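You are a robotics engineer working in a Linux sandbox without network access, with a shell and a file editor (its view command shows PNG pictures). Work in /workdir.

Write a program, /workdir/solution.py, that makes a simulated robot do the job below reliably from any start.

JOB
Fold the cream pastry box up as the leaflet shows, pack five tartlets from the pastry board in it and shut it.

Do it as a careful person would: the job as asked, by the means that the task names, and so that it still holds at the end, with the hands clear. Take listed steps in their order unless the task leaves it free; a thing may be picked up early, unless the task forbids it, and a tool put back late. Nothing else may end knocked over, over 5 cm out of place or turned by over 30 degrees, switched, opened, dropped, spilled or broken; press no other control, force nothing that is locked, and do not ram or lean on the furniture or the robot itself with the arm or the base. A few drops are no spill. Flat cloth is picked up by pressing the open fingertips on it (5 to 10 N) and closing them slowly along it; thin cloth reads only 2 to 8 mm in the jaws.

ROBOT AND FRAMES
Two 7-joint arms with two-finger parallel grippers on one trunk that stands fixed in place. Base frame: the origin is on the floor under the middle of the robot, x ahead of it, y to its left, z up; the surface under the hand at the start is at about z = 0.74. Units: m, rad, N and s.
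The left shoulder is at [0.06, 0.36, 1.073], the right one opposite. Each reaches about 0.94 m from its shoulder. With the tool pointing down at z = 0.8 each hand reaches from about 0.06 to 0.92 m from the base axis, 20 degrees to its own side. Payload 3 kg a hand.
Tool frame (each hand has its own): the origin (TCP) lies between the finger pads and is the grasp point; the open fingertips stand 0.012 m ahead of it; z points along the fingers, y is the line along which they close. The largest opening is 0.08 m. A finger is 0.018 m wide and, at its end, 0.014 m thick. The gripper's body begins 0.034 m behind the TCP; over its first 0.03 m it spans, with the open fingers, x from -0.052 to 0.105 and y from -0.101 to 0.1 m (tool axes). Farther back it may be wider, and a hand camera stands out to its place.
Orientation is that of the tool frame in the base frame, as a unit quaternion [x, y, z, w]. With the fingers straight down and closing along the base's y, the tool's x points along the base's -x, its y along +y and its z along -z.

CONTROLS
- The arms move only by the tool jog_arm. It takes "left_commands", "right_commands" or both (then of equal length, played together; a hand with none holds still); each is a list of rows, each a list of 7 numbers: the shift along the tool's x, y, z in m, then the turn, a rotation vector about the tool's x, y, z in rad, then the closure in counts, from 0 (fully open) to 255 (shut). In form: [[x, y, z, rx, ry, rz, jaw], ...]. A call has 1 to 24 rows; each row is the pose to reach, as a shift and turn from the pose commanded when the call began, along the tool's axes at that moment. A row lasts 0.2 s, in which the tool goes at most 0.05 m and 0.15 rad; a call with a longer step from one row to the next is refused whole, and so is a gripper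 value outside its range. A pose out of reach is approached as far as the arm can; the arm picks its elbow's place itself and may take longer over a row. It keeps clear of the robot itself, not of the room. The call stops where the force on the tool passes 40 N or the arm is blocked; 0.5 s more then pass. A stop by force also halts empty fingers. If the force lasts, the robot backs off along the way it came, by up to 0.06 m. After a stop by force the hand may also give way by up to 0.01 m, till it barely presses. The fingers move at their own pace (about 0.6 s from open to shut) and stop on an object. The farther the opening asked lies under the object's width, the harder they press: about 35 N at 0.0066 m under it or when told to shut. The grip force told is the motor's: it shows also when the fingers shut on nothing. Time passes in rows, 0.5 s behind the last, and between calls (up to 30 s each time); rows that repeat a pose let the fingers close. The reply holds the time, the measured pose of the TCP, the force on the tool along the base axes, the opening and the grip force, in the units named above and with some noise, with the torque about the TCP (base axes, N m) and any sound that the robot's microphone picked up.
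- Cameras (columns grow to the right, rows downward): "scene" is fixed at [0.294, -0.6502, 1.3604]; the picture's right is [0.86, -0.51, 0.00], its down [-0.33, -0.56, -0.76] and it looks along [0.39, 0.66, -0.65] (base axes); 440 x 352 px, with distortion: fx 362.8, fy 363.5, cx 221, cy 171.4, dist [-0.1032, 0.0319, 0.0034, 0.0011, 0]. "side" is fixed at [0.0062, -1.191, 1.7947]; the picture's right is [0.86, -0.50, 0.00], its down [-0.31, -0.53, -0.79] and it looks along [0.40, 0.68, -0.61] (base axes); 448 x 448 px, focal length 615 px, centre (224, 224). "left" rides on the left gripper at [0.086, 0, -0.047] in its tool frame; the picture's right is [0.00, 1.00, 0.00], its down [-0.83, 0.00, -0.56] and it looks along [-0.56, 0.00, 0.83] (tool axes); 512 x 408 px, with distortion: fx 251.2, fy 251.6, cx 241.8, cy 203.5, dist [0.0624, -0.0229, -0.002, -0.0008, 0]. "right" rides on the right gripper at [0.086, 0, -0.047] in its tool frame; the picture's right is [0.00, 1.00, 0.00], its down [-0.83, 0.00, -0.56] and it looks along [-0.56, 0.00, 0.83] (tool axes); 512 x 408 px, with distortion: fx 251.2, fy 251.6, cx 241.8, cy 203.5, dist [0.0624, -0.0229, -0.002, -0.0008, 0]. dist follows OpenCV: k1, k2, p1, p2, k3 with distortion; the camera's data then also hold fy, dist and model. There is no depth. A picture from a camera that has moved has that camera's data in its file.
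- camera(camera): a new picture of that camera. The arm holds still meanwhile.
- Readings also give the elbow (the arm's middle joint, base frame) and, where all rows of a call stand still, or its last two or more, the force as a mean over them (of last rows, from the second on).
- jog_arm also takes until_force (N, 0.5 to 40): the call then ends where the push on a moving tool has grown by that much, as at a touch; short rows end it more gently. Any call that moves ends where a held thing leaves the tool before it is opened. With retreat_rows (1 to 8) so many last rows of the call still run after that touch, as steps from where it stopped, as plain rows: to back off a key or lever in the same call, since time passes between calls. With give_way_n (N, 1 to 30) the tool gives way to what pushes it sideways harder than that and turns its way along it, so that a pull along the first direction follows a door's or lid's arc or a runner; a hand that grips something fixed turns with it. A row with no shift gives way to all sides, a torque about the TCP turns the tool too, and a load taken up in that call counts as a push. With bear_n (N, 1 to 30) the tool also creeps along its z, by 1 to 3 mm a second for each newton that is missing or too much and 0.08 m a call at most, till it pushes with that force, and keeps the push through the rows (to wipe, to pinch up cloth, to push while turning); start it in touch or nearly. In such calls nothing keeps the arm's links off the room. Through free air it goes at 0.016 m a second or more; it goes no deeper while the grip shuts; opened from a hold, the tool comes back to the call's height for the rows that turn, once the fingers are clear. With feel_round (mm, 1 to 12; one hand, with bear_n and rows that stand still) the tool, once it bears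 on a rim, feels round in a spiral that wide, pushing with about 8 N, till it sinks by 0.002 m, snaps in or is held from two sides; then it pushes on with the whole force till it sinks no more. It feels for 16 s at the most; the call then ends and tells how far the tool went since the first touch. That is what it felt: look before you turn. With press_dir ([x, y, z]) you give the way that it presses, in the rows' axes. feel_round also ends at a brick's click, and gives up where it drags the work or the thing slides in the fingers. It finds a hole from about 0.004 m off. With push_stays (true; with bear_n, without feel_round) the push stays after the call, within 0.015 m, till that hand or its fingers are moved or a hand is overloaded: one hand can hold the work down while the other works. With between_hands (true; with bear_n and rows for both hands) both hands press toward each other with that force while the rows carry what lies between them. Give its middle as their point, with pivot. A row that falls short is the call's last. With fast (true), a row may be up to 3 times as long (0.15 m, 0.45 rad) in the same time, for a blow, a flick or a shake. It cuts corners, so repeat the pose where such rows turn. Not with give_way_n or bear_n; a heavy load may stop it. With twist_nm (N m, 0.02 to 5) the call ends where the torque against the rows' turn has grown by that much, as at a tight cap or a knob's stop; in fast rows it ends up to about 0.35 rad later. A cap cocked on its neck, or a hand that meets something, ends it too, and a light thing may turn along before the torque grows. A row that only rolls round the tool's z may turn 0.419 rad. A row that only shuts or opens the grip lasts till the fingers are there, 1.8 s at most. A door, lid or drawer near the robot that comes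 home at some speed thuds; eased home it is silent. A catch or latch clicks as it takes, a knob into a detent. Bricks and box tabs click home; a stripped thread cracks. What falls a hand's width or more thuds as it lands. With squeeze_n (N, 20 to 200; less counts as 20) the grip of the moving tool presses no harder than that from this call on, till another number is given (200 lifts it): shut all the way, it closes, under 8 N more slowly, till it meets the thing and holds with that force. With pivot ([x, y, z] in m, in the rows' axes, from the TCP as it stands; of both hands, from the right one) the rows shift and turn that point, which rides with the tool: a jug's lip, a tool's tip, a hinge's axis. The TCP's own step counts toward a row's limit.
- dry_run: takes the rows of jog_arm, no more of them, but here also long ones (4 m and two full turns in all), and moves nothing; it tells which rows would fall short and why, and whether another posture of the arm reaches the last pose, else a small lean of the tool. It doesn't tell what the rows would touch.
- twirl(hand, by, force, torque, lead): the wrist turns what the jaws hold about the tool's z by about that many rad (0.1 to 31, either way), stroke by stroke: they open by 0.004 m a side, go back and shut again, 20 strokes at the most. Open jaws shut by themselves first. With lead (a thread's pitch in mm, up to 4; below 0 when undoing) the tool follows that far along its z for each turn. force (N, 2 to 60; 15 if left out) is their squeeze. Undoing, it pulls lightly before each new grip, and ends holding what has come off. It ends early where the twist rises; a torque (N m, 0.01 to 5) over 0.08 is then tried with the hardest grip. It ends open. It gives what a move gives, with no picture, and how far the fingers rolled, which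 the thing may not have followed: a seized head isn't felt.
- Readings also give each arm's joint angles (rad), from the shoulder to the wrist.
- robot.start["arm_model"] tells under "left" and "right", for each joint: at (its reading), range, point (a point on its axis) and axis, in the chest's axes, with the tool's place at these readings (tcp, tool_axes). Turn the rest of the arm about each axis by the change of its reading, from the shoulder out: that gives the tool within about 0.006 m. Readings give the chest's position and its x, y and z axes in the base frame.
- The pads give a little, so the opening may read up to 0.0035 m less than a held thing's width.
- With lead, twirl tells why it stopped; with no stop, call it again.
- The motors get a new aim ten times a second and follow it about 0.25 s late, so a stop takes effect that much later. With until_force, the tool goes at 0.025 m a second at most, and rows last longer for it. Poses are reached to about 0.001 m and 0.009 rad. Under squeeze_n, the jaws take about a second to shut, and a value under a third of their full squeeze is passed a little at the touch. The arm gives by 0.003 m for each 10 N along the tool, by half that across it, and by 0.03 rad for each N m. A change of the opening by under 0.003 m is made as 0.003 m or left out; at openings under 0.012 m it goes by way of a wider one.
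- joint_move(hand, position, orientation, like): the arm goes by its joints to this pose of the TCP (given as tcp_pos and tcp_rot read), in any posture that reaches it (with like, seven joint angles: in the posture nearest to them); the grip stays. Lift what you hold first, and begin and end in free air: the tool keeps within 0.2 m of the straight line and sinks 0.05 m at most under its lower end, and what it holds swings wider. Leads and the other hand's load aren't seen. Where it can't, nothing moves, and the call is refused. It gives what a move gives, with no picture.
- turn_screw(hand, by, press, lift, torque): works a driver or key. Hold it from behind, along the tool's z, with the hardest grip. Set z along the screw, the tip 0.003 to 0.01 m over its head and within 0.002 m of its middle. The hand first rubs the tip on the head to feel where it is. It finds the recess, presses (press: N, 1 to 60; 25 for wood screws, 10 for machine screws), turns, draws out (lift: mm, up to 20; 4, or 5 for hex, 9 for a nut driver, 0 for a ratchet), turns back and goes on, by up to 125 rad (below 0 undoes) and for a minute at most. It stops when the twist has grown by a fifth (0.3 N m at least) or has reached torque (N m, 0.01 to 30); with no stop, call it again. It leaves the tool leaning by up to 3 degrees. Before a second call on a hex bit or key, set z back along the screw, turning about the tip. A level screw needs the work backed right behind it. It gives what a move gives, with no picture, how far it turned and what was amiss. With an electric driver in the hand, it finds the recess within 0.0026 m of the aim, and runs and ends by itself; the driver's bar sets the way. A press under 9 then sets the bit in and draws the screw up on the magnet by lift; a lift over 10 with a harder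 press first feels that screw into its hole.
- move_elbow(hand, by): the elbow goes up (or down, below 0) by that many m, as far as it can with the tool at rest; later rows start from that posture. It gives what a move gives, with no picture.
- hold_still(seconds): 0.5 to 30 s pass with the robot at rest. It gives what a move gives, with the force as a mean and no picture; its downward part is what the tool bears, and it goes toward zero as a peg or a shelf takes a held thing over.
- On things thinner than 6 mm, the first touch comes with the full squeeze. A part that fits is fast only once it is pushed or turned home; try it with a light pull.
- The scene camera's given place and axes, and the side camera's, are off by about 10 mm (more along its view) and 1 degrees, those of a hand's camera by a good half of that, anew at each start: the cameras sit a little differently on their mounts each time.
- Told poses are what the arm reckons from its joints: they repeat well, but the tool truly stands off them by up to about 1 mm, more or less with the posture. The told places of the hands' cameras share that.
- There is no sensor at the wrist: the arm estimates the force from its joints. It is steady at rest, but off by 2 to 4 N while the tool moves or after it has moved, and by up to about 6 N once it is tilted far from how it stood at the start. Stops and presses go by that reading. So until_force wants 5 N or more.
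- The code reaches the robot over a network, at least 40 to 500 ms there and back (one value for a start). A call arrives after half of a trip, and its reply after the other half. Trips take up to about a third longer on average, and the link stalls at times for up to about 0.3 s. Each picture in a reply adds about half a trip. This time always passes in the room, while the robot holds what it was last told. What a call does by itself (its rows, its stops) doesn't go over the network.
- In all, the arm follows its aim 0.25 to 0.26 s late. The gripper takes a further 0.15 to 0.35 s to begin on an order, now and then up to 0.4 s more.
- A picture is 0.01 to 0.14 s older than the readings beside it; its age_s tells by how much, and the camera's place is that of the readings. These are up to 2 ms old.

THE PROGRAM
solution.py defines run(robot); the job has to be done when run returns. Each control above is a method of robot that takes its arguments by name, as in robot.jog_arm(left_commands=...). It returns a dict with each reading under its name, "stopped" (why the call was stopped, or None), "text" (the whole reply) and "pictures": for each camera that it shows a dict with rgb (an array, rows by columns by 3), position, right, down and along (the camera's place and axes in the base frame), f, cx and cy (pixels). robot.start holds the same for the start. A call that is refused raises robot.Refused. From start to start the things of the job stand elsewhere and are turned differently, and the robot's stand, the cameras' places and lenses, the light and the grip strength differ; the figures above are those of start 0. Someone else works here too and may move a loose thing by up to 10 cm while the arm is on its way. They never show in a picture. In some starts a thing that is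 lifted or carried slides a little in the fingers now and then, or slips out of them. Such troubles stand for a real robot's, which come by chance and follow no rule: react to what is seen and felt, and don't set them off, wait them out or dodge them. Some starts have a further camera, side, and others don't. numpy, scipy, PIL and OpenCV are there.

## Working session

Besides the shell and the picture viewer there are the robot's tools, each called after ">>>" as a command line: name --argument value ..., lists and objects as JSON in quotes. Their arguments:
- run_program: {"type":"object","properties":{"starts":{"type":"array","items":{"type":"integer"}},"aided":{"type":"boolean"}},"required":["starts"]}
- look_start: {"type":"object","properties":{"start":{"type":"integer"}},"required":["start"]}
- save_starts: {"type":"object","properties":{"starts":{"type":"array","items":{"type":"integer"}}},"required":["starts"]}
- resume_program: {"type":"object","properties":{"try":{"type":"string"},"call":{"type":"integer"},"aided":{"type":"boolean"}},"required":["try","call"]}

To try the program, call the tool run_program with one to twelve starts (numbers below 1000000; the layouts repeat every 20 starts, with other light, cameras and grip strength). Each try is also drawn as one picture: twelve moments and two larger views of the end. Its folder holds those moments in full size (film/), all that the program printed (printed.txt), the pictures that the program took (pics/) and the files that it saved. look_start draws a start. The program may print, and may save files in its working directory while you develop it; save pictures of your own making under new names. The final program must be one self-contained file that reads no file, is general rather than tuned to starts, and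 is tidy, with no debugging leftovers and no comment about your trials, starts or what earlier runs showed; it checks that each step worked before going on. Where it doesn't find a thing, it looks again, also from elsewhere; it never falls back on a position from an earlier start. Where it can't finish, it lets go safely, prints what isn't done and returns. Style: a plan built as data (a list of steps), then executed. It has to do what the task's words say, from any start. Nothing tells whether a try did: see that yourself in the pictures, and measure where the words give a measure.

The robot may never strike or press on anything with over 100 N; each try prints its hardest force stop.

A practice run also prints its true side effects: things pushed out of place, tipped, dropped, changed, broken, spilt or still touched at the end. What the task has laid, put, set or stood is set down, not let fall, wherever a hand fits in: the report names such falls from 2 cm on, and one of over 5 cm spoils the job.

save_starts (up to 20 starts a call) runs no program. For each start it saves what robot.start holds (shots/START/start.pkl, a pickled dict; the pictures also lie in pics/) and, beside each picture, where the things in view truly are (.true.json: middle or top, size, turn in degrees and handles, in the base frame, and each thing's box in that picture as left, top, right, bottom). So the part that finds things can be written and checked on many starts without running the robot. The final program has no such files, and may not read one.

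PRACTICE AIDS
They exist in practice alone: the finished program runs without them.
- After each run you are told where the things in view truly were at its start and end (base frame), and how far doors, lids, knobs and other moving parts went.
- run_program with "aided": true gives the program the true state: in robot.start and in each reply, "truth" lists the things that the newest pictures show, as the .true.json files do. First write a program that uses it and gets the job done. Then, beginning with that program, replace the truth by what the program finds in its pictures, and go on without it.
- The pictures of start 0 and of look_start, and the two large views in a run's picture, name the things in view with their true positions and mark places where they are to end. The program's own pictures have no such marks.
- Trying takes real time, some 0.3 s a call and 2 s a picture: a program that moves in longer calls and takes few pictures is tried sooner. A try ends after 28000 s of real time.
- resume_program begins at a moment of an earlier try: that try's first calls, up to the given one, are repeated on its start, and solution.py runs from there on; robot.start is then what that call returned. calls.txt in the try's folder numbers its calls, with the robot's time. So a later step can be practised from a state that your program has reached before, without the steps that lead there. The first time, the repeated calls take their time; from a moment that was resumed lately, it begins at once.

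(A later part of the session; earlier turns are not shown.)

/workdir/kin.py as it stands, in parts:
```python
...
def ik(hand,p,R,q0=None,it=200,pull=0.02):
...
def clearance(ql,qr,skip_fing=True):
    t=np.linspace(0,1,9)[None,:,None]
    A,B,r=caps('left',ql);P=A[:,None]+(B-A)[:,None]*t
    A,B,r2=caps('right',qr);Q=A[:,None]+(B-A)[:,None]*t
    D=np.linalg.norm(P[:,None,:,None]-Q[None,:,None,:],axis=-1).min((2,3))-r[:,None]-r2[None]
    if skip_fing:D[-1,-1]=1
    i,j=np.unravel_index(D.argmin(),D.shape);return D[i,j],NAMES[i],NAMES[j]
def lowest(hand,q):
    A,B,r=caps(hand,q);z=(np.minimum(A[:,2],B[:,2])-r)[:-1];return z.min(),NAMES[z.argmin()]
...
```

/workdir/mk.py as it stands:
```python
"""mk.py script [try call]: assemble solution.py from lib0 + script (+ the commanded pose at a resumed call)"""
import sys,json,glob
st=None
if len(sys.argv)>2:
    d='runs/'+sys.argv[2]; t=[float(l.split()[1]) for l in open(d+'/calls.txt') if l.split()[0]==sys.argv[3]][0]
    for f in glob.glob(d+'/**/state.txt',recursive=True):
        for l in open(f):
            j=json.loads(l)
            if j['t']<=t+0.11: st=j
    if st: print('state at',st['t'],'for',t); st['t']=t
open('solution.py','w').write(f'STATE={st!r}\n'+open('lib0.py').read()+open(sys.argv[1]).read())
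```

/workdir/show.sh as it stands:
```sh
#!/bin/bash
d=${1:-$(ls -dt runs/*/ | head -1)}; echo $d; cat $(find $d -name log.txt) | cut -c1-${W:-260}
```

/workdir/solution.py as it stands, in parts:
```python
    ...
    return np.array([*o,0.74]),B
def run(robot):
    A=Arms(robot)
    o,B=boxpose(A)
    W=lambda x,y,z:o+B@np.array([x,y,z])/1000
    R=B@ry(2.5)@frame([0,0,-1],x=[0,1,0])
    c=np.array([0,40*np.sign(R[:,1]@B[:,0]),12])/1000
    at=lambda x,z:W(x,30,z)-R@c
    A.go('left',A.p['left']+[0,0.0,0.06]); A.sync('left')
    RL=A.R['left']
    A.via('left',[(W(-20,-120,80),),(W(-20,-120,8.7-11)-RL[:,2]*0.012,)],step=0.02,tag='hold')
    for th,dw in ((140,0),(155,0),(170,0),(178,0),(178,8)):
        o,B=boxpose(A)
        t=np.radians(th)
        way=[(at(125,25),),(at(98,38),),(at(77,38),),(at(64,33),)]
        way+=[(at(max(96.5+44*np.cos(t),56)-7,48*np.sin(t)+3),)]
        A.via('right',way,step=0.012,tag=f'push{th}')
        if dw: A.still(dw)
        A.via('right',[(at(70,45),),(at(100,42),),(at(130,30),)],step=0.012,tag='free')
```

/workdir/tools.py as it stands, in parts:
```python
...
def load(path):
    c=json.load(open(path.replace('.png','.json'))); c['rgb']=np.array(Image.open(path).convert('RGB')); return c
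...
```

```bash
cd /workdir; ./show.sh
```

```text
runs/011_start0/
[67.0]  l: e[ -5.7  -0.9 -14.3] 0.9 F[-1.7 -0.4  2. ] g0.0  | box [0.678, -0.062, 0.742] 170.0 t0 RS=74
[69.3] hold l: e[-0.6 -2.1 11. ] 0.3 F[ 0.4 -0.7  1.4] g1.2  | box [0.681, -0.062, 0.742] 170.0 t0 RS=71 stopped in row 8 (left hand): the force on the tool passed its limit at 40 N (the readings are from after the stop)
[72.2] push140 r: e[ 0.4  0.2 -0.2] 0.0 F[0.2 2.5 0.7] g80.0  | box [0.733, -0.068, 0.742] 173.0 t0 RS=76
[74.4] free r: e[ 0.7 -0.4 -0.2] 0.0 F[0.3 0.3 0.6] g80.0  | box [0.734, -0.068, 0.742] 173.0 t0 RS=69
[77.8] push155 r: e[ 0.2 -0.7  2.5] 0.4 F[-3.8  1.4  6. ] g80.0  | box [0.756, -0.071, 0.741] 174.0 t0 RBE=-2 RFE=-7 RS=137
[80.3] free r: e[ 0.2 -0.5 -0.5] 0.2 F[0.4 1.2 1.4] g80.0  | box [0.756, -0.071, 0.742] 174.0 t0 RBE=-1 RFE=-1 RS=73
[83.5] push170 r: e[ 0.2  1.2 12.4] 1.4 F[-9.9 -1.4 26. ] g80.0  | box [0.775, -0.071, 0.741] 175.0 t0 LBE=1 RBE=-9 RFE=-21 RS=143
[86.2] free r: e[ 0.6 -0.3  0.2] 0.0 F[-1.1 -0.6  1.3] g80.0  | box [0.776, -0.072, 0.742] 175.0 t0 RBE=-1 RFE=-7 RS=77
[89.4] push178 r: e[ 1.5  1.8 18. ] 1.8 F[-9.8 -0.2 31. ] g80.0  | box [0.792, -0.071, 0.741] 176.0 t0 LBE=1 RBE=-13 RFE=-26 RS=147
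[92.0] free r: e[ 0.8  0.2 -0.4] 0.2 F[0.2 0.9 0.4] g80.0  | box [0.793, -0.074, 0.742] 177.0 t0 RBE=-5 RFE=-10 RS=81
[95.2] push178 r: e[ 1.1  2.1 18.2] 1.8 F[-11.2  -1.   30.6] g80.0  | box [0.809, -0.074, 0.741] 176.0 t0 LBE=1 RBE=-17 RFE=-29 RS=147
[103.9] still  L [0.84, 0.11, 1.65] R [-0.63, 1.92, 20.18] box [0.809, -0.074, 0.741] 176.0 t0 LBE=1 RBE=-74 RFE=-74 RS=161
[106.7] free r: e[ 0.3 -0.5  0.1] 0.0 F[-0.8  0.7  1.8] g80.0  | box [0.809, -0.074, 0.742] 176.0 t0 RBE=-39 RFE=-39 RS=95
```

```bash
cd /workdir
cat > sim.py <<'E'
"""My own rough model of the card blank and two floating hands, with the robot's API."""
import numpy as np, mujoco, pickle, cv2
from scipy.spatial.transform import Rotation as Rot
import kin
T=1.5
def sx(poly,s): return [(s*x,y) for x,y in poly]
PAN={}  # name: parent, pivot, axis, polygons, crease length
def R_(x0,x1,y0,y1): return [(x0,y0),(x1,y0),(x1,y1),(x0,y1)]
PAN['box']=(None,(0,0),None,[R_(-96.5,96.5,-65.3,74),R_(-96.5,96.5,-74,-69.7),R_(-96.5,-72,-69.7,-65.3),R_(72,96.5,-69.7,-65.3),R_(-35,35,-69.7,-65.3)],0)
for s,n in((1,'right'),(-1,'left')):
    PAN[n+' side']=('box',(s*96.5,0),(0,-s,0),[sx(R_(96.5,144.5,-71,71),s)],142)
    PAN[n+' front ear']=(n+' side',(s*121,-71),(-1,0,0),[sx([(99.5,-71),(99.5,-130),(133,-130),(143,-112),(143,-71)],s)],44)
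    PAN[n+' back ear']=(n+' side',(s*121,71),(1,0,0),[sx([(99.5,71),(99.5,125.5),(133,125.5),(143,107),(143,71)],s)],44)
PAN['front wall']=('box',(0,-74),(-1,0,0),[R_(-98,98,-122,-74)],193)
PAN['wall top']=('front wall',(0,-122),(-1,0,0),[R_(-94,94,-129,-122)],188)
PAN['inner wall']=('wall top',(0,-129),(-1,0,0),[[(-94,-129),(94,-129),(89,-175),(-89,-175)],R_(37,70,-177.3,-175),R_(-70,-37,-177.3,-175)],188)
PAN['back wall']=('box',(0,74),(1,0,0),[R_(-96.5,96.5,74,122)],193)
PAN['lid']=('back wall',(0,122),(1,0,0),[R_(-92,92,122,260)],184)
PAN['lid flap']=('lid',(0,260),(1,0,0),[[(-86,260),(86,260),(75,300),(-75,300)]],172)
for s,n in((1,'right'),(-1,'left')):
    PAN[n+' lid wing']=('lid',(s*92,191),(0,-s,0),[sx([(92,128),(105,134),(117,146),(132,173),(132,238),(92,252)],s)],125)
def f(v): return ' '.join(f'{a:.6f}' for a in np.ravel(v))
def build(mu_pad=0.8,edge=0.40):
    assets=[]
    def body(n):
        par,piv,ax,polys,L=PAN[n]; piv=np.array(piv,float)
        pp=np.array(PAN[par][1]) if par else 0
        s=f'<body name="{n}" pos="{f([*((piv-pp)/1000),0])}">'+(f'<joint name="{n}" axis="{f(ax)}" damping="{L*4e-5}" armature="2e-5" frictionloss="{L*5e-5}"/>' if par else '<freejoint name="box"/>')
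        for i,p in enumerate(polys):
            p=np.array(p,float)-piv; com='class="card"'
            if len(p)==4 and len(set(p[:,0]))==2 and len(set(p[:,1]))==2:
                s+=f'<geom name="{n}.{i}" {com} type="box" pos="{f([*p.mean(0)/1000,0])}" size="{f([*np.ptp(p,axis=0)/2000,T/1000])}"/>'
            else:
                assets.append(f'<mesh name="{n}{i}" vertex="{f([[x/1000,y/1000,z/1000] for x,y in p for z in(-T,T)])}"/>'); s+=f'<geom name="{n}.{i}" {com} type="mesh" mesh="{n}{i}"/>'
        return s+''.join(body(c) for c in PAN if PAN[c][0]==n)+'</body>'
    blank=body('box')
    v=[]
    for s in(1,-1):
        for y in(8,14): v+=[(s*6.7,y,12.3),(s*8.1,y,11.7),(s*8.7,y,10.3)]
        v+=[(s*10.5,26,-25),(s*10.5,26,-36),(s*10.5,11,-25),(s*10.5,11,-36),(s*8.7,8,-7)]
    assets.append(f'<mesh name="fin" vertex="{f(np.array(v)/1000)}"/>')
    v=[(sx_*x,sy*y,z) for sx_ in(1,-1) for sy in(1,-1) for x,y,z in((17,93,-34),(24,101,-42),(28,101,-70),(28,96,-110),(20,88,-122))]
    assets.append(f'<mesh name="hand" vertex="{f(np.array(v)/1000)}"/>')
    hands='';act=''
    for h in('left','right'):
        fin=''
        for k,q in(('a','1 0 0 0'),('b','0 0 0 1')):
            fin+=f'''<body name="{h}_{k}" quat="{q}" gravcomp="1"><inertial pos="0 0 0" mass="0.05" diaginertia="1e-5 1e-5 1e-5"/><joint name="{h}_{k}" type="slide" axis="0 1 0" range="0 0.04" armature="0.2" damping="60"/>
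            <geom name="{h} finger{k}" class="rob" type="mesh" mesh="fin" friction="{mu_pad}" rgba=".8 .8 .8 1"/><geom name="{h} pad{k}" class="pad" type="box" size=".0085 .004 .0085" pos="0 .0055 .0029"/>'''
            for i,(x,z,hz) in enumerate(((.0055,.0084,.003),(-.0055,.0084,.003),(.0055,-.0021,.0035),(-.0055,-.0021,.0035))):
                fin+=f'<geom name="{h} pad{k}{i}" class="pad" type="box" size=".003 .002 {hz}" pos="{x} .002 {z}"/>'
            fin+='</body>'
        hands+=f'''<body name="{h}_ref" mocap="true"><site name="{h}_ref"/></body><body name="{h}" gravcomp="1"><joint name="{h}" type="free"/><inertial pos="0 0 0" mass="2" diaginertia=".02 .02 .02"/><site name="{h}"/>
        <geom name="{h} body" class="rob" type="mesh" mesh="hand"/><geom name="{h} block" class="rob" type="box" pos="-.039 0 -.058" size=".013 .017 .017" rgba=".15 .15 .15 1"/>
        <geom name="{h} cam" class="rob" type="box" pos=".089 0 -.064" size=".013 .014 .013" euler="0 -34 0" rgba=".15 .15 .15 1"/><geom name="{h} stalk" class="rob" type="capsule" fromto=".08 0 -.07 .028 0 -.09" size=".006" rgba=".15 .15 .15 1"/>
        <geom name="{h} wrist" class="rob" type="cylinder" pos="0 0 -.18" size=".045 .07"/>{fin}</body>'''
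        for i in range(6):
            g=np.eye(6)[i]; act+=f'<position site="{h}" refsite="{h}_ref" gear="{f(g)}" kp="{2500 if i<3 else 33}" kv="{130 if i<3 else 1.5}"/>'
    for h in('left','right'): act+=f'<position name="{h}_j" joint="{h}_a" kp="10000" forcerange="-70 70"/>'
    eq=''.join(f'<joint joint1="{h}_a" joint2="{h}_b" solref="0.003 1" solimp="0.99 0.999 0.001"/>' for h in('left','right'))
    ex=''.join(f'<exclude body1="{h}_a" body2="{h}_b"/>' for h in('left','right'))
    return f'''<mujoco><option timestep="0.001" integrator="implicitfast" cone="elliptic" impratio="10"/>
    <default><geom solref="0.003 1" solimp="0.98 0.999 0.0005"/><default class="card"><geom density="170" friction="0.4" rgba=".85 .75 .55 1"/></default><default class="rob"><geom friction="0.5" rgba=".9 .9 .95 1" mass="0"/></default><default class="pad"><geom friction="{mu_pad}" rgba=".2 .2 .2 1" mass="0"/></default></default>
    <asset>{''.join(assets)}</asset><worldbody><geom name="table" type="box" pos="{edge+.4} 0 .72" size=".4 .9 .02" friction="0.4" rgba=".45 .35 .25 1"/>{blank}{hands}</worldbody><equality>{eq}</equality><contact>{ex}</contact><actuator>{act}</actuator></mujoco>'''
class Refused(Exception): pass
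class Sim:
    Refused=Refused
    def __init__(s,xy=(0.60,-0.17),yaw=180,mu=0.8,tau=1.2,keep=0.6,edge=0.4,snap=None):
        s.m=mujoco.MjModel.from_xml_string(build(mu,edge)); s.d=mujoco.MjData(s.m); m,d=s.m,s.d
        s.names=[n for n in PAN if n!='box']; s.jid=np.array([m.joint(n).id for n in s.names]); s.qa=m.jnt_qposadr[s.jid]
        s.ty=np.array([PAN[n][4]*tau/1000 for n in s.names]); s.keepf=keep; s.y0=np.radians(12)
        s.hi=np.full(len(s.names),s.y0); s.lo=-s.hi; s.rest=s.hi*0
        d.joint('box').qpos[:]=[*xy,0.7415,*Rot.from_euler('z',yaw,degrees=True).as_quat(scalar_first=True)]
        s.cmd={};s.q={};s.jaw={};s.jawnow={}
        for h,y in(('left',0.3),('right',-0.25)):
            s.cmd[h]=(np.array([0.55,y,1.02]),np.diag([-1.,1,-1])); s.jaw[h]=s.jawnow[h]=0.04
            d.joint(h).qpos[:]=[*s.cmd[h][0],0,0,1,0]; d.joint(h+'_a').qpos=d.joint(h+'_b').qpos=0.04
            s.q[h]=kin.ik(h,*s.cmd[h])[0]
        s.film=[];s.touch={};s.warn=[]
        if snap:
            z=pickle.load(open(snap,'rb')); d.qpos[:]=z.pop('qpos'); d.time=z.pop('time'); s.__dict__.update(z)
        for h in s.cmd: s.aim(h,*s.cmd[h])
        s.steps(50); s.start=s.reply()
    def save(s,fn): pickle.dump(dict(qpos=s.d.qpos.copy(),time=s.d.time,hi=s.hi,lo=s.lo,rest=s.rest,cmd=s.cmd,q=s.q,jaw=s.jaw,jawnow=s.jawnow),open(fn,'wb'))
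    def aim(s,h,p,R):
        i=s.m.body(h+'_ref').mocapid[0]; s.d.mocap_pos[i]=p; s.d.mocap_quat[i]=Rot.from_matrix(R).as_quat(scalar_first=True)
    def steps(s,n):
        m,d=s.m,s.d
        for _ in range(n//10):
            th=d.qpos[s.qa]; up=th>s.hi; dn=th<s.lo
            s.rest=s.rest+np.where(up,(th-s.hi)*s.keepf,0)+np.where(dn,(th-s.lo)*s.keepf,0)
            s.hi=np.where(up,th,s.hi); s.lo=np.where(dn,th,s.lo); w=np.where(up,s.hi-s.rest,np.where(dn,s.rest-s.lo,(s.hi-s.lo)/2))
            s.hi=s.rest+w; s.lo=s.rest-w
            m.jnt_stiffness[s.jid]=s.ty/w; m.qpos_spring[s.qa]=s.rest
            for k,h in enumerate(('left','right')):
                s.jawnow[h]+=np.clip(s.jaw[h]-s.jawnow[h],-0.00067,0.00067); d.ctrl[12+k]=s.jawnow[h]
            mujoco.mj_step(m,d,10)
    def contacts(s):
        m,d=s.m,s.d; F=np.zeros(6); acc={}
        for i in range(d.ncon):
            a,b=(m.geom(g).name.split('.')[0].rstrip('0123') for g in d.contact.geom[i])
            isr=lambda n:n.split()[-1] in('fingera','fingerb','pada','padb','body','block','cam','stalk','wrist')
            if isr(a) or isr(b):
                mujoco.mj_contactForce(m,d,i,F); k=f'{a}|{b}' if isr(a) else f'{b}|{a}'; acc[k]=acc.get(k,0)+F[0]
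        for k,v in acc.items():
            if v>0.2: s.touch[k]=max(s.touch.get(k,0),v)
    def force(s,h):
        return (s.d.site(h).xpos-s.d.site(h+'_ref').xpos)*2500
    def jog_arm(s,left_commands=None,right_commands=None,**kw):
        rows={h:r for h,r in(('left',left_commands),('right',right_commands)) if r}
        base=dict(s.cmd); n=len(next(iter(rows.values()))); stopped=None; assert n<=24
        for i in range(n):
            seg={}
            for h,r in rows.items():
                r=np.array(r[i]); p0,R0=s.cmd[h]; p=base[h][0]+base[h][1]@r[:3]; R=base[h][1]@Rot.from_rotvec(r[3:6]).as_matrix()
                rv=Rot.from_matrix(R0.T@R).as_rotvec()
                if np.linalg.norm(p-p0)>0.0501 or np.linalg.norm(rv)>0.1501: raise Refused(f'row {i}')
                seg[h]=(p0,p,R0,rv); s.cmd[h]=(p,R); s.jaw[h]=0.04*(1-r[6]/255)
                s.q[h],e=kin.ik(h,p,R,s.q[h],it=40)
                if e>0.002: s.warn.append(f'{h} REACH {e*1000:.0f} q={np.round(s.q[h],2)}')
                z,nm=kin.lowest(h,s.q[h])
                if z<0.76 and nm[:2] not in('ha','bl','ca'): s.warn.append(f'{h} LOW {nm} {z:.3f}')
            c=kin.clearance(s.q['left'],s.q['right'])
            if c[0]<0.008: s.warn.append(f'CLEAR {c[0]*1000:.0f} {c[1]} {c[2]}')
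            for k in range(1,11):
                for h,(p0,p,R0,rv) in seg.items(): s.aim(h,p0+(p-p0)*k/10,R0@Rot.from_rotvec(rv*k/10).as_matrix())
                s.steps(20)
                if k%5==0: s.contacts()
            s.film.append(s.d.qpos.copy())
            for h in s.cmd:
                if np.linalg.norm(s.force(h))>40: s.warn.append(f'{h} FORCE {np.linalg.norm(s.force(h)):.0f} row {i}')
        s.steps(500); s.contacts(); s.film.append(s.d.qpos.copy())
        return s.reply()
    def hold_still(s,seconds): s.steps(int(min(seconds,1)*1000)); return s.reply()
    def reply(s):
        d=s.d; r=dict(time_s=round(d.time,1),stopped=None,pictures={})
        for h in s.cmd:
            r[h+'_tcp_pos']=np.round(d.site(h).xpos,4).tolist(); r[h+'_tcp_rot']=Rot.from_matrix(d.site(h).xmat.reshape(3,3)).as_quat().tolist()
            r[h+'_ft_force']=r[h+'_mean force']=np.round(s.force(h),1).tolist(); r[h+'_finger_gap']=2*d.joint(h+'_a').qpos[0]; r[h+'_joint angles']=s.q[h].tolist()
        B=d.body('box').xmat.reshape(3,3)
        r['truth']=[dict(name='cream pastry box',centre=np.round(d.body('box').xpos,3).tolist(),yaw=round(float(np.degrees(np.arctan2(B[1,0],B[0,0]))),1),tilt=round(float(np.degrees(np.arccos(min(1,B[2,2]))))))]
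        r['truth']+=[dict(name='cream pastry box '+n,pivot=d.body(n).xpos.tolist(),centre=d.body(n).xipos.tolist(),now=float(np.degrees(d.qpos[a]))) for n,a in zip(s.names,s.qa)]
        w=s.warn; w=w if len(w)<3 else [w[0],f'..{len(w)}..',min(w,key=lambda t:int(t.split()[1]) if t.startswith('CLEAR') else 99),w[-1]]
        r['text']='\n'.join(w+['{'+', '.join(f"{k.replace('left ','L.',1) if k.startswith('left') else k.replace('right ','R.',1)} {v:.0f}" for k,v in s.touch.items())+'}']); s.warn=[]; s.touch={}
        return r
    def render(s,qpos=None,eye=(0.3,-0.25,0.3),at=None,W=320,H=240,fov=38):
        m=s.m; d=mujoco.MjData(m); d.qpos[:]=s.d.qpos if qpos is None else qpos; mujoco.mj_kinematics(m,d)
        b=d.body('box'); yaw=np.arctan2(b.xmat[3],b.xmat[0]); B=Rot.from_euler('z',yaw).as_matrix()
        at=b.xpos+B@np.array((0,0,0.04) if at is None else at); e=at+B@np.array(eye)
        z=(at-e)/np.linalg.norm(at-e); x=np.cross(z,[0,1e-3,1]); x/=np.linalg.norm(x); y=np.cross(z,x); fo=H/2/np.tan(np.radians(fov/2))
        U,V=np.meshgrid(np.arange(W)-W/2,np.arange(H)-H/2); D=z+U[...,None]/fo*x+V[...,None]/fo*y; n=W*H
        gid=np.zeros(n,np.int32); dist=np.zeros(n); nor=np.zeros(3*n)
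        mujoco.mj_multiRay(m,d,e,D.ravel(),None,1,-1,gid,dist,nor,n,5.0)
        N=nor.reshape(H,W,3); G=gid.reshape(H,W); sh=0.55+0.3*np.abs(N@z)+0.2*(N@np.array([0.3,0.5,0.8]))
        im=np.where(G[...,None]>=0,m.geom_rgba[G,:3]*sh[...,None],0.6)
        Bd=m.geom_bodyid[G]; im[1:][(Bd[1:]!=Bd[:-1])]*=0.5; im[:,1:][(Bd[:,1:]!=Bd[:,:-1])]*=0.5
        return (np.clip(im,0,1)*255).astype(np.uint8)
    def sheet(s,fn,n=12,cols=4,span=None,**kw):
        a,b=span or (0,len(s.film)); idx=np.linspace(a,b-1,n).astype(int)
        ims=[cv2.putText(s.render(s.film[i],**kw),str(i),(3,14),0,0.5,(255,255,255)) for i in idx]
        cv2.imwrite(fn,np.vstack([np.hstack(ims[i:i+cols]) for i in range(0,n,cols)])[...,::-1])
E
cat > t1.py <<'E'
import time,sys
STATE=None
exec(open('lib0.py').read()); log=print
from sim import Sim
robot=Sim((0.665,-0.058),169)
src=open('runs/009_start0/solution.py').read(); exec(src[src.index('def run('):])
t=time.time(); run(robot); print(time.time()-t); robot.sheet('tmp/a.png',eye=(0.25,-0.4,0.25)); print(time.time()-t)
E
python3 t1.py | cut -c1-200 | grep -v still
```

```text
[2.9]  r: e[-0.  0. -0.] 0.0 F[ 0. -0.  0.] g80.0  | box [0.665, -0.058, 0.741] 169.0 t0  {}
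[6.5]  l: e[0. 0. 0.] 0.0 F[ 0. -0.  0.] g0.0  | box [0.665, -0.058, 0.741] 169.0 t0  {}
[8.4] hold l: e[ 0.  0. 13.] 0.0 F[ 0.   0.  32.6] g-0.0  | box [0.665, -0.058, 0.741] 169.0 t0  {L.pada|box 14, L.padb|box 14, L.fingera|box 2, L.fingerb|box 2}
==== 9 [ 0.66499987 -0.05800002  0.74      ]
[10.4]  r: e[-0.2  0.1  0.8] 0.2 F[-0.6  0.1  1.8] g80.0  | box [0.665, -0.058, 0.741] 169.0 t0  {L.fingera|box 2, L.pada|box 14, L.fingerb|box 2, L.padb|box 14, R.fingera|table 2}
[12.3] in9 r: e[-6.6  0.2  0.6] 0.5 F[-16.5   0.3   1.3] g81.2  | box [0.667, -0.059, 0.741] 169.4 t0  {L.fingera|box 4, L.pada|box 15, L.fingerb|box 2, L.padb|box 14, R.fingera|table 1, R.pada|right 
[13.4] arc15 r: e[-6.2 -0.1  0. ] 0.5 F[-15.6  -0.1   0.2] g81.1  | box [0.667, -0.059, 0.741] 169.5 t0 RS=14 {L.fingera|box 4, L.pada|box 15, L.fingerb|box 1, L.padb|box 13, R.pada|right side 16}
[14.5] arc30 r: e[-4.8 -0.1  1.2] 0.5 F[-12.1  -0.4   2.9] g80.9  | box [0.667, -0.059, 0.741] 169.5 t0 RS=31 {L.fingera|box 4, L.pada|box 15, L.fingerb|box 1, L.padb|box 13, R.pada|right side 15}
[15.6] arc50 r: e[-2.9 -0.3  1.1] 0.4 F[-7.1 -0.8  2.8] g80.6  | box [0.667, -0.059, 0.741] 169.5 t0 RS=50 {L.fingera|box 4, L.pada|box 15, L.fingerb|box 1, L.padb|box 13, R.pada|right side 11}
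[16.5] push70 r: e[-4.2  1.3  5.1] 1.1 F[-10.6   3.1  12.7] g80.9  | box [0.667, -0.059, 0.741] 169.5 t0 RS=61 {L.fingera|box 4, L.pada|box 15, L.fingerb|box 1, L.padb|box 13, R.pada|right side 17}
[18.0] back15 r: e[-4.   1.2  3.1] 0.8 F[-9.9  2.8  7.8] g80.8  | box [0.667, -0.059, 0.741] 169.5 t0 RS=44 {L.fingera|box 4, L.pada|box 15, L.fingerb|box 1, L.padb|box 13, R.pada|right side 16}
[19.0] back30 r: e[-2.8  0.9  1.6] 0.5 F[-6.9  2.1  4.1] g80.6  | box [0.667, -0.059, 0.741] 169.6 t0 RS=29 {L.fingera|box 4, L.pada|box 15, L.fingerb|box 1, L.padb|box 13, R.pada|right side 12}
[19.9] back50 r: e[ 0. -0.  0.] 0.0 F[-0.  0.  0.] g80.0  | box [0.667, -0.059, 0.741] 169.6 t0 RS=29 {L.fingera|box 4, L.pada|box 15, L.fingerb|box 1, L.padb|box 13, R.pada|right side 8}
[23.8] push90 r: e[-1.5  0.3 -0.7] 0.1 F[-3.8  0.6 -1.8] g80.4  | box [0.667, -0.059, 0.741] 169.6 t0 RS=87 {L.fingera|box 4, L.pada|box 15, L.fingerb|box 1, L.padb|box 13, R.pada|right side 9}
[25.3] back15 r: e[-0.7  0.  -0.9] 0.1 F[-1.8  0.2 -2.3] g80.2  | box [0.667, -0.059, 0.742] 169.6 t0 RS=72 {L.fingera|box 4, L.pada|box 15, L.fingerb|box 1, L.padb|box 13, R.pada|right side 4}
[26.2] back30 r: e[-0.2  0.  -0.5] 0.1 F[-0.5  0.  -1.2] g80.1  | box [0.667, -0.059, 0.741] 169.6 t0 RS=58 {L.fingera|box 4, L.pada|box 15, L.fingerb|box 1, L.padb|box 13, R.pada|right side 2}
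[27.1] back50 r: e[ 0. -0.  0.] 0.0 F[ 0. -0.  0.] g80.0  | box [0.667, -0.059, 0.741] 169.6 t0 RS=45 {L.fingera|box 4, L.pada|box 15, L.fingerb|box 1, L.padb|box 13, R.pada|right side 1}
[31.0] push110 r: e[-1.8  0.3 -0.5] 0.1 F[-4.4  0.7 -1.4] g80.4  | box [0.667, -0.059, 0.741] 169.7 t0 RS=109 CLEAR 8 cam hand ..4.. CLEAR -2 cam hand CLEAR -2 cam hand {L.fingera|box 4, L.pada|box 15
[32.5] back15 r: e[-1.2  0.1  0.9] 0.2 F[-2.9  0.5  2.4] g80.3  | box [0.667, -0.059, 0.741] 169.7 t0 RS=94 CLEAR 2 cam hand CLEAR 7 cam hand {L.fingera|box 4, L.pada|box 15, L.fingerb|box 1, L.padb|b
[33.4] back30 r: e[-0.5  0.1 -0.1] 0.0 F[-1.5  0.2 -0.2] g80.1  | box [0.667, -0.059, 0.741] 169.7 t0 RS=78 {L.fingera|box 4, L.pada|box 15, L.fingerb|box 1, L.padb|box 13, R.pada|right side 3}
[34.3] back50 r: e[-0.  0. -0.] 0.0 F[-0.  0. -0.] g80.0  | box [0.667, -0.059, 0.741] 169.7 t0 RS=58 {L.fingera|box 4, L.pada|box 15, L.fingerb|box 1, L.padb|box 13, R.pada|right side 1}
[38.0] push130 r: e[-8.2  0.7 -1.4] 1.2 F[-20.4   1.7  -3.6] g80.5  | box [0.669, -0.061, 0.742] 170.5 t0 RS=123 CLEAR 5 cam hand ..6.. CLEAR -13 cam hand CLEAR -13 cam hand {L.fingera|box 4, L.pada|b
[39.4] back15 r: e[-3.  -0.2 -0.1] 0.4 F[-7.5 -0.5 -0.4] g80.3  | box [0.669, -0.061, 0.741] 170.5 t0 RS=113 CLEAR -10 cam hand CLEAR -6 cam hand {L.fingerb|box 29, R.pada|right side 4, L.cam|right bo
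[40.3] back30 r: e[-1.  -0.2 -0.4] 0.1 F[-2.7 -0.4 -1.1] g80.2  | box [0.669, -0.061, 0.741] 170.5 t0 RS=97 CLEAR -2 cam hand CLEAR 3 cam hand {L.fingera|box 6, L.pada|box 15, L.padb|box 12, R.pada|ri
[41.2] back50 r: e[-0.2 -0.  -0.2] 0.0 F[-0.5  0.  -0.6] g80.0  | box [0.669, -0.061, 0.741] 170.5 t0 RS=76 {L.fingera|box 5, L.pada|box 15, L.fingerb|box 0, L.padb|box 12, R.pada|right side 2}
20.17613673210144
20.59174871444702
```

```bash
cd /workdir && ls -la && cat lib0.py && cat mk.py && cat show.sh
```

```text
total 108
drwxr-xr-x  7 agent agent  4096 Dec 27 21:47 .
drwxr-xr-x 22 root  root   4096 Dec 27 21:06 ..
-rw-r--r--  1 agent agent   808 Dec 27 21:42 e.py
-rw-r--r--  1 agent agent  3274 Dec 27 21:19 kin.py
-rw-r--r--  1 agent agent  5622 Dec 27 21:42 lib0.py
-rw-r--r--  1 agent agent   575 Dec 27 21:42 mk.py
drwxr-xr-x  2 agent agent  4096 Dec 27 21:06 pics
drwxr-xr-x 12 agent agent  4096 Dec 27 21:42 runs
drwxr-xr-x 22 agent agent  4096 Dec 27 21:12 shots
-rwxr-xr-x  1 agent agent   107 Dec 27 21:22 show.sh
-rw-r--r--  1 agent agent 12916 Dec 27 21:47 sim.py
-rw-r--r--  1 agent agent  6441 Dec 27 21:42 solution.py
drwxr-xr-x  3 agent agent  4096 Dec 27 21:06 start0
-rw-r--r--  1 agent agent 19784 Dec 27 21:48 state.txt
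-rw-r--r--  1 agent agent   316 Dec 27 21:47 t1.py
drwxr-xr-x  2 agent agent  4096 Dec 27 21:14 tmp
-rw-r--r--  1 agent agent  1391 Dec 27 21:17 tools.py
import numpy as np, json, time
from scipy.spatial.transform import Rotation as Rot
from PIL import Image
np.set_printoptions(suppress=True,linewidth=160)
HANDS=('left','right')
def log(*a):
    with open('log.txt','a') as f: print(*a,file=f)
def unit(v):
    v=np.array(v,float); return v/np.linalg.norm(v)
def frame(z,y=None,x=None):
    z=unit(z)
    if y is not None:
        x=unit(np.cross(y,z))
    else:
        x=np.array(x,float); x=unit(x-z*(x@z))
    return np.column_stack([x,np.cross(z,x),z])
def rz(d): return Rot.from_euler('z',d,degrees=True).as_matrix()
def ry(d): return Rot.from_euler('y',d,degrees=True).as_matrix()
def rx(d): return Rot.from_euler('x',d,degrees=True).as_matrix()
def jawof(gap): return float(np.clip(255*(1-gap/0.08),0,255))
CAMP=np.array([0.086,0,-0.047]); CAMR=np.array([[0,1,0],[-0.828,0,-0.561],[-0.561,0,0.828]]).T
def campose(pos,target,right):
    z=unit(np.array(target)-pos); x=np.array(right,float); x=unit(x-z*(x@z)); C=np.column_stack([x,np.cross(z,x),z])
    R=Rot.from_matrix(C@CAMR.T).as_matrix()
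    return np.array(pos)-R@CAMP,R
class Arms:
    def __init__(s,robot):
        s.r=robot; s.last=robot.start; s.p={}; s.R={}; s.jaw={}; s.parts={}; s.n=0
        for h in HANDS:
            s.sync(h); s.jaw[h]=jawof(robot.start[h+'_finger_gap'])
        s.note(robot.start)
        if STATE and abs(STATE['t']-robot.start['time_s'])<0.11:
            for h in HANDS: s.p[h]=np.array(STATE['p'][h]); s.R[h]=np.array(STATE['R'][h]); s.jaw[h]=STATE['jaw'][h]
            log('state restored')
    def keep(s):
        with open('state.txt','a') as f: print(json.dumps(dict(t=s.last['time_s'],p={h:s.p[h].tolist() for h in HANDS},R={h:s.R[h].tolist() for h in HANDS},jaw=s.jaw)),file=f)
    def note(s,r):
        s.fresh=[]
        for t in r.get('truth') or []:
            n=t['name'].replace('cream pastry box','').strip() or 'box'
            s.parts[n]=t; s.fresh.append(n)
    def angles(s):
        b=s.parts['box']
        sh=lambda n:''.join(w[0] for w in n.split()).upper() if ' ' in n else n
        return f"box {b['centre']} {b['yaw']} t{b['tilt']} "+' '.join(f"{sh(n)}={s.parts[n]['now']:.0f}" for n in sorted(s.fresh) if abs(s.parts[n].get('now',0))>0.6)
    def sync(s,h):
        s.p[h]=np.array(s.last[h+'_tcp_pos']); s.R[h]=Rot.from_quat(s.last[h+'_tcp_rot']).as_matrix()
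    def cam(s,c):
        r=s.r.camera(camera=c); s.note(r); return r['pictures'][c]
    def play(s,paths,tag='',**kw):
        """paths: hand -> list of (p,R,jaw)"""
        n=max(len(v) for v in paths.values())
        paths={h:list(v)+[v[-1]]*(n-len(v)) for h,v in paths.items()}
        for k in range(0,n,24):
            args={h+'_commands':[[float(a) for a in (*(s.R[h].T@(q-s.p[h])),*Rot.from_matrix(s.R[h].T@Q).as_rotvec(),j)] for q,Q,j in v[k:k+24]] for h,v in paths.items()}
            s.last=s.r.jog_arm(**args,**kw); s.note(s.last); s.n+=1
            for h,v in paths.items(): s.p[h],s.R[h],s.jaw[h]=v[k:k+24][-1]
            extra=[l for l in s.last['text'].split('\n') if not l.startswith(('time_s','left_','right_','chest','left joints','right joints'))]
            msg=f"[{s.last['time_s']:.1f}] {tag} "
            for h in paths:
                e=(np.array(s.last[h+'_tcp_pos'])-s.p[h])*1000
                er=np.degrees(Rot.from_matrix(s.R[h].T@Rot.from_quat(s.last[h+'_tcp_rot']).as_matrix()).magnitude())
                msg+=f"{h[0]}: e{np.round(e,1)} {er:.1f} F{np.array(s.last[h+'_ft_force'])} g{s.last[h+'_finger_gap']*1000:.1f} "
            log(msg,'|',s.angles() if s.fresh else '',*[e.split(';')[0] for e in extra if 'so far' not in e])
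            if s.last['stopped'] or any('short' in l or 'reach' in l for l in extra):
                for h in paths: s.sync(h)
                s.keep(); break
            s.keep()
        return s.last
    def line(s,h,way,step=0.04,rstep=0.14):
        out=[]; p0,R0,j0=s.p[h],s.R[h],s.jaw[h]
        for w in way:
            p=np.array(w[0],float); R=R0 if len(w)<2 or w[1] is None else w[1]; j=j0 if len(w)<3 else w[2]
            rv=Rot.from_matrix(R0.T@R).as_rotvec()
            n=int(max(1,np.ceil(np.linalg.norm(p-p0)/step),np.ceil(np.linalg.norm(rv)/rstep)))
            out+=[(p0+(p-p0)*i/n,R0@Rot.from_rotvec(rv*i/n).as_matrix(),j) for i in range(1,n+1)]
            p0,R0,j0=p,R,j
        return out
    def go(s,h,p,R=None,jaw=None,step=0.04,tag='',**kw):
        return s.play({h:s.line(h,[(p,R,s.jaw[h] if jaw is None else jaw)],step)},tag,**kw)
    def via(s,h,way,step=0.04,tag='',**kw):
        return s.play({h:s.line(h,way,step)},tag,**kw)
    def still(s,t=0.6,tag=''):
        r=s.r.hold_still(seconds=t); s.note(r); s.last=r; s.keep()
        log(f"[{r['time_s']:.1f}] still {tag}",'L',r.get('left_mean force'),'R',r.get('right_mean force'),s.angles() if s.fresh else '')
        return r
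FLAT={'box':(0,0),'right side':(96.5,0),'left side':(-96.5,0),'back wall':(0,74),'front wall':(0,-74),'lid':(0,122),'wall top':(0,-122),'inner wall':(0,-129),'lid flap':(0,260)}
def boxpose(A):
    """least-squares pose from the true pivots that lie on the table"""
    P=[];Q=[]
    for n,q in FLAT.items():
        if n not in A.fresh: continue
        t=A.parts[n]; p=t.get('pivot',t['centre'])
        if p[2]<0.7435: P.append(p[:2]);Q.append(np.array(q)/1000)
    P=np.array(P);Q=np.array(Q);b=A.parts['box']
    yaw=b['yaw']
    if len(P)>3:
        p=P-P.mean(0);q=Q-Q.mean(0)
        y=np.degrees(np.arctan2((q[:,0]*p[:,1]-q[:,1]*p[:,0]).sum(),(p*q).sum()))
        yaw+=np.clip((y-yaw+180)%360-180,-0.5,0.5)
    B=rz(yaw); o=P.mean(0)-B[:2,:2]@Q.mean(0)
    return np.array([*o,0.74]),B
"""mk.py script [try call]: assemble solution.py from lib0 + script (+ the commanded pose at a resumed call)"""
import sys,json,glob
st=None
if len(sys.argv)>2:
    d='runs/'+sys.argv[2]; t=[float(l.split()[1]) for l in open(d+'/calls.txt') if l.split()[0]==sys.argv[3]][0]
    for f in glob.glob(d+'/**/state.txt',recursive=True):
        for l in open(f):
            j=json.loads(l)
            if j['t']<=t+0.11: st=j
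    if st: print('state at',st['t'],'for',t); st['t']=t
open('solution.py','w').write(f'STATE={st!r}\n'+open('lib0.py').read()+open(sys.argv[1]).read())
#!/bin/bash
d=${1:-$(ls -dt runs/*/ | head -1)}; echo $d; cat $(find $d -name log.txt) | cut -c1-${W:-260}
```

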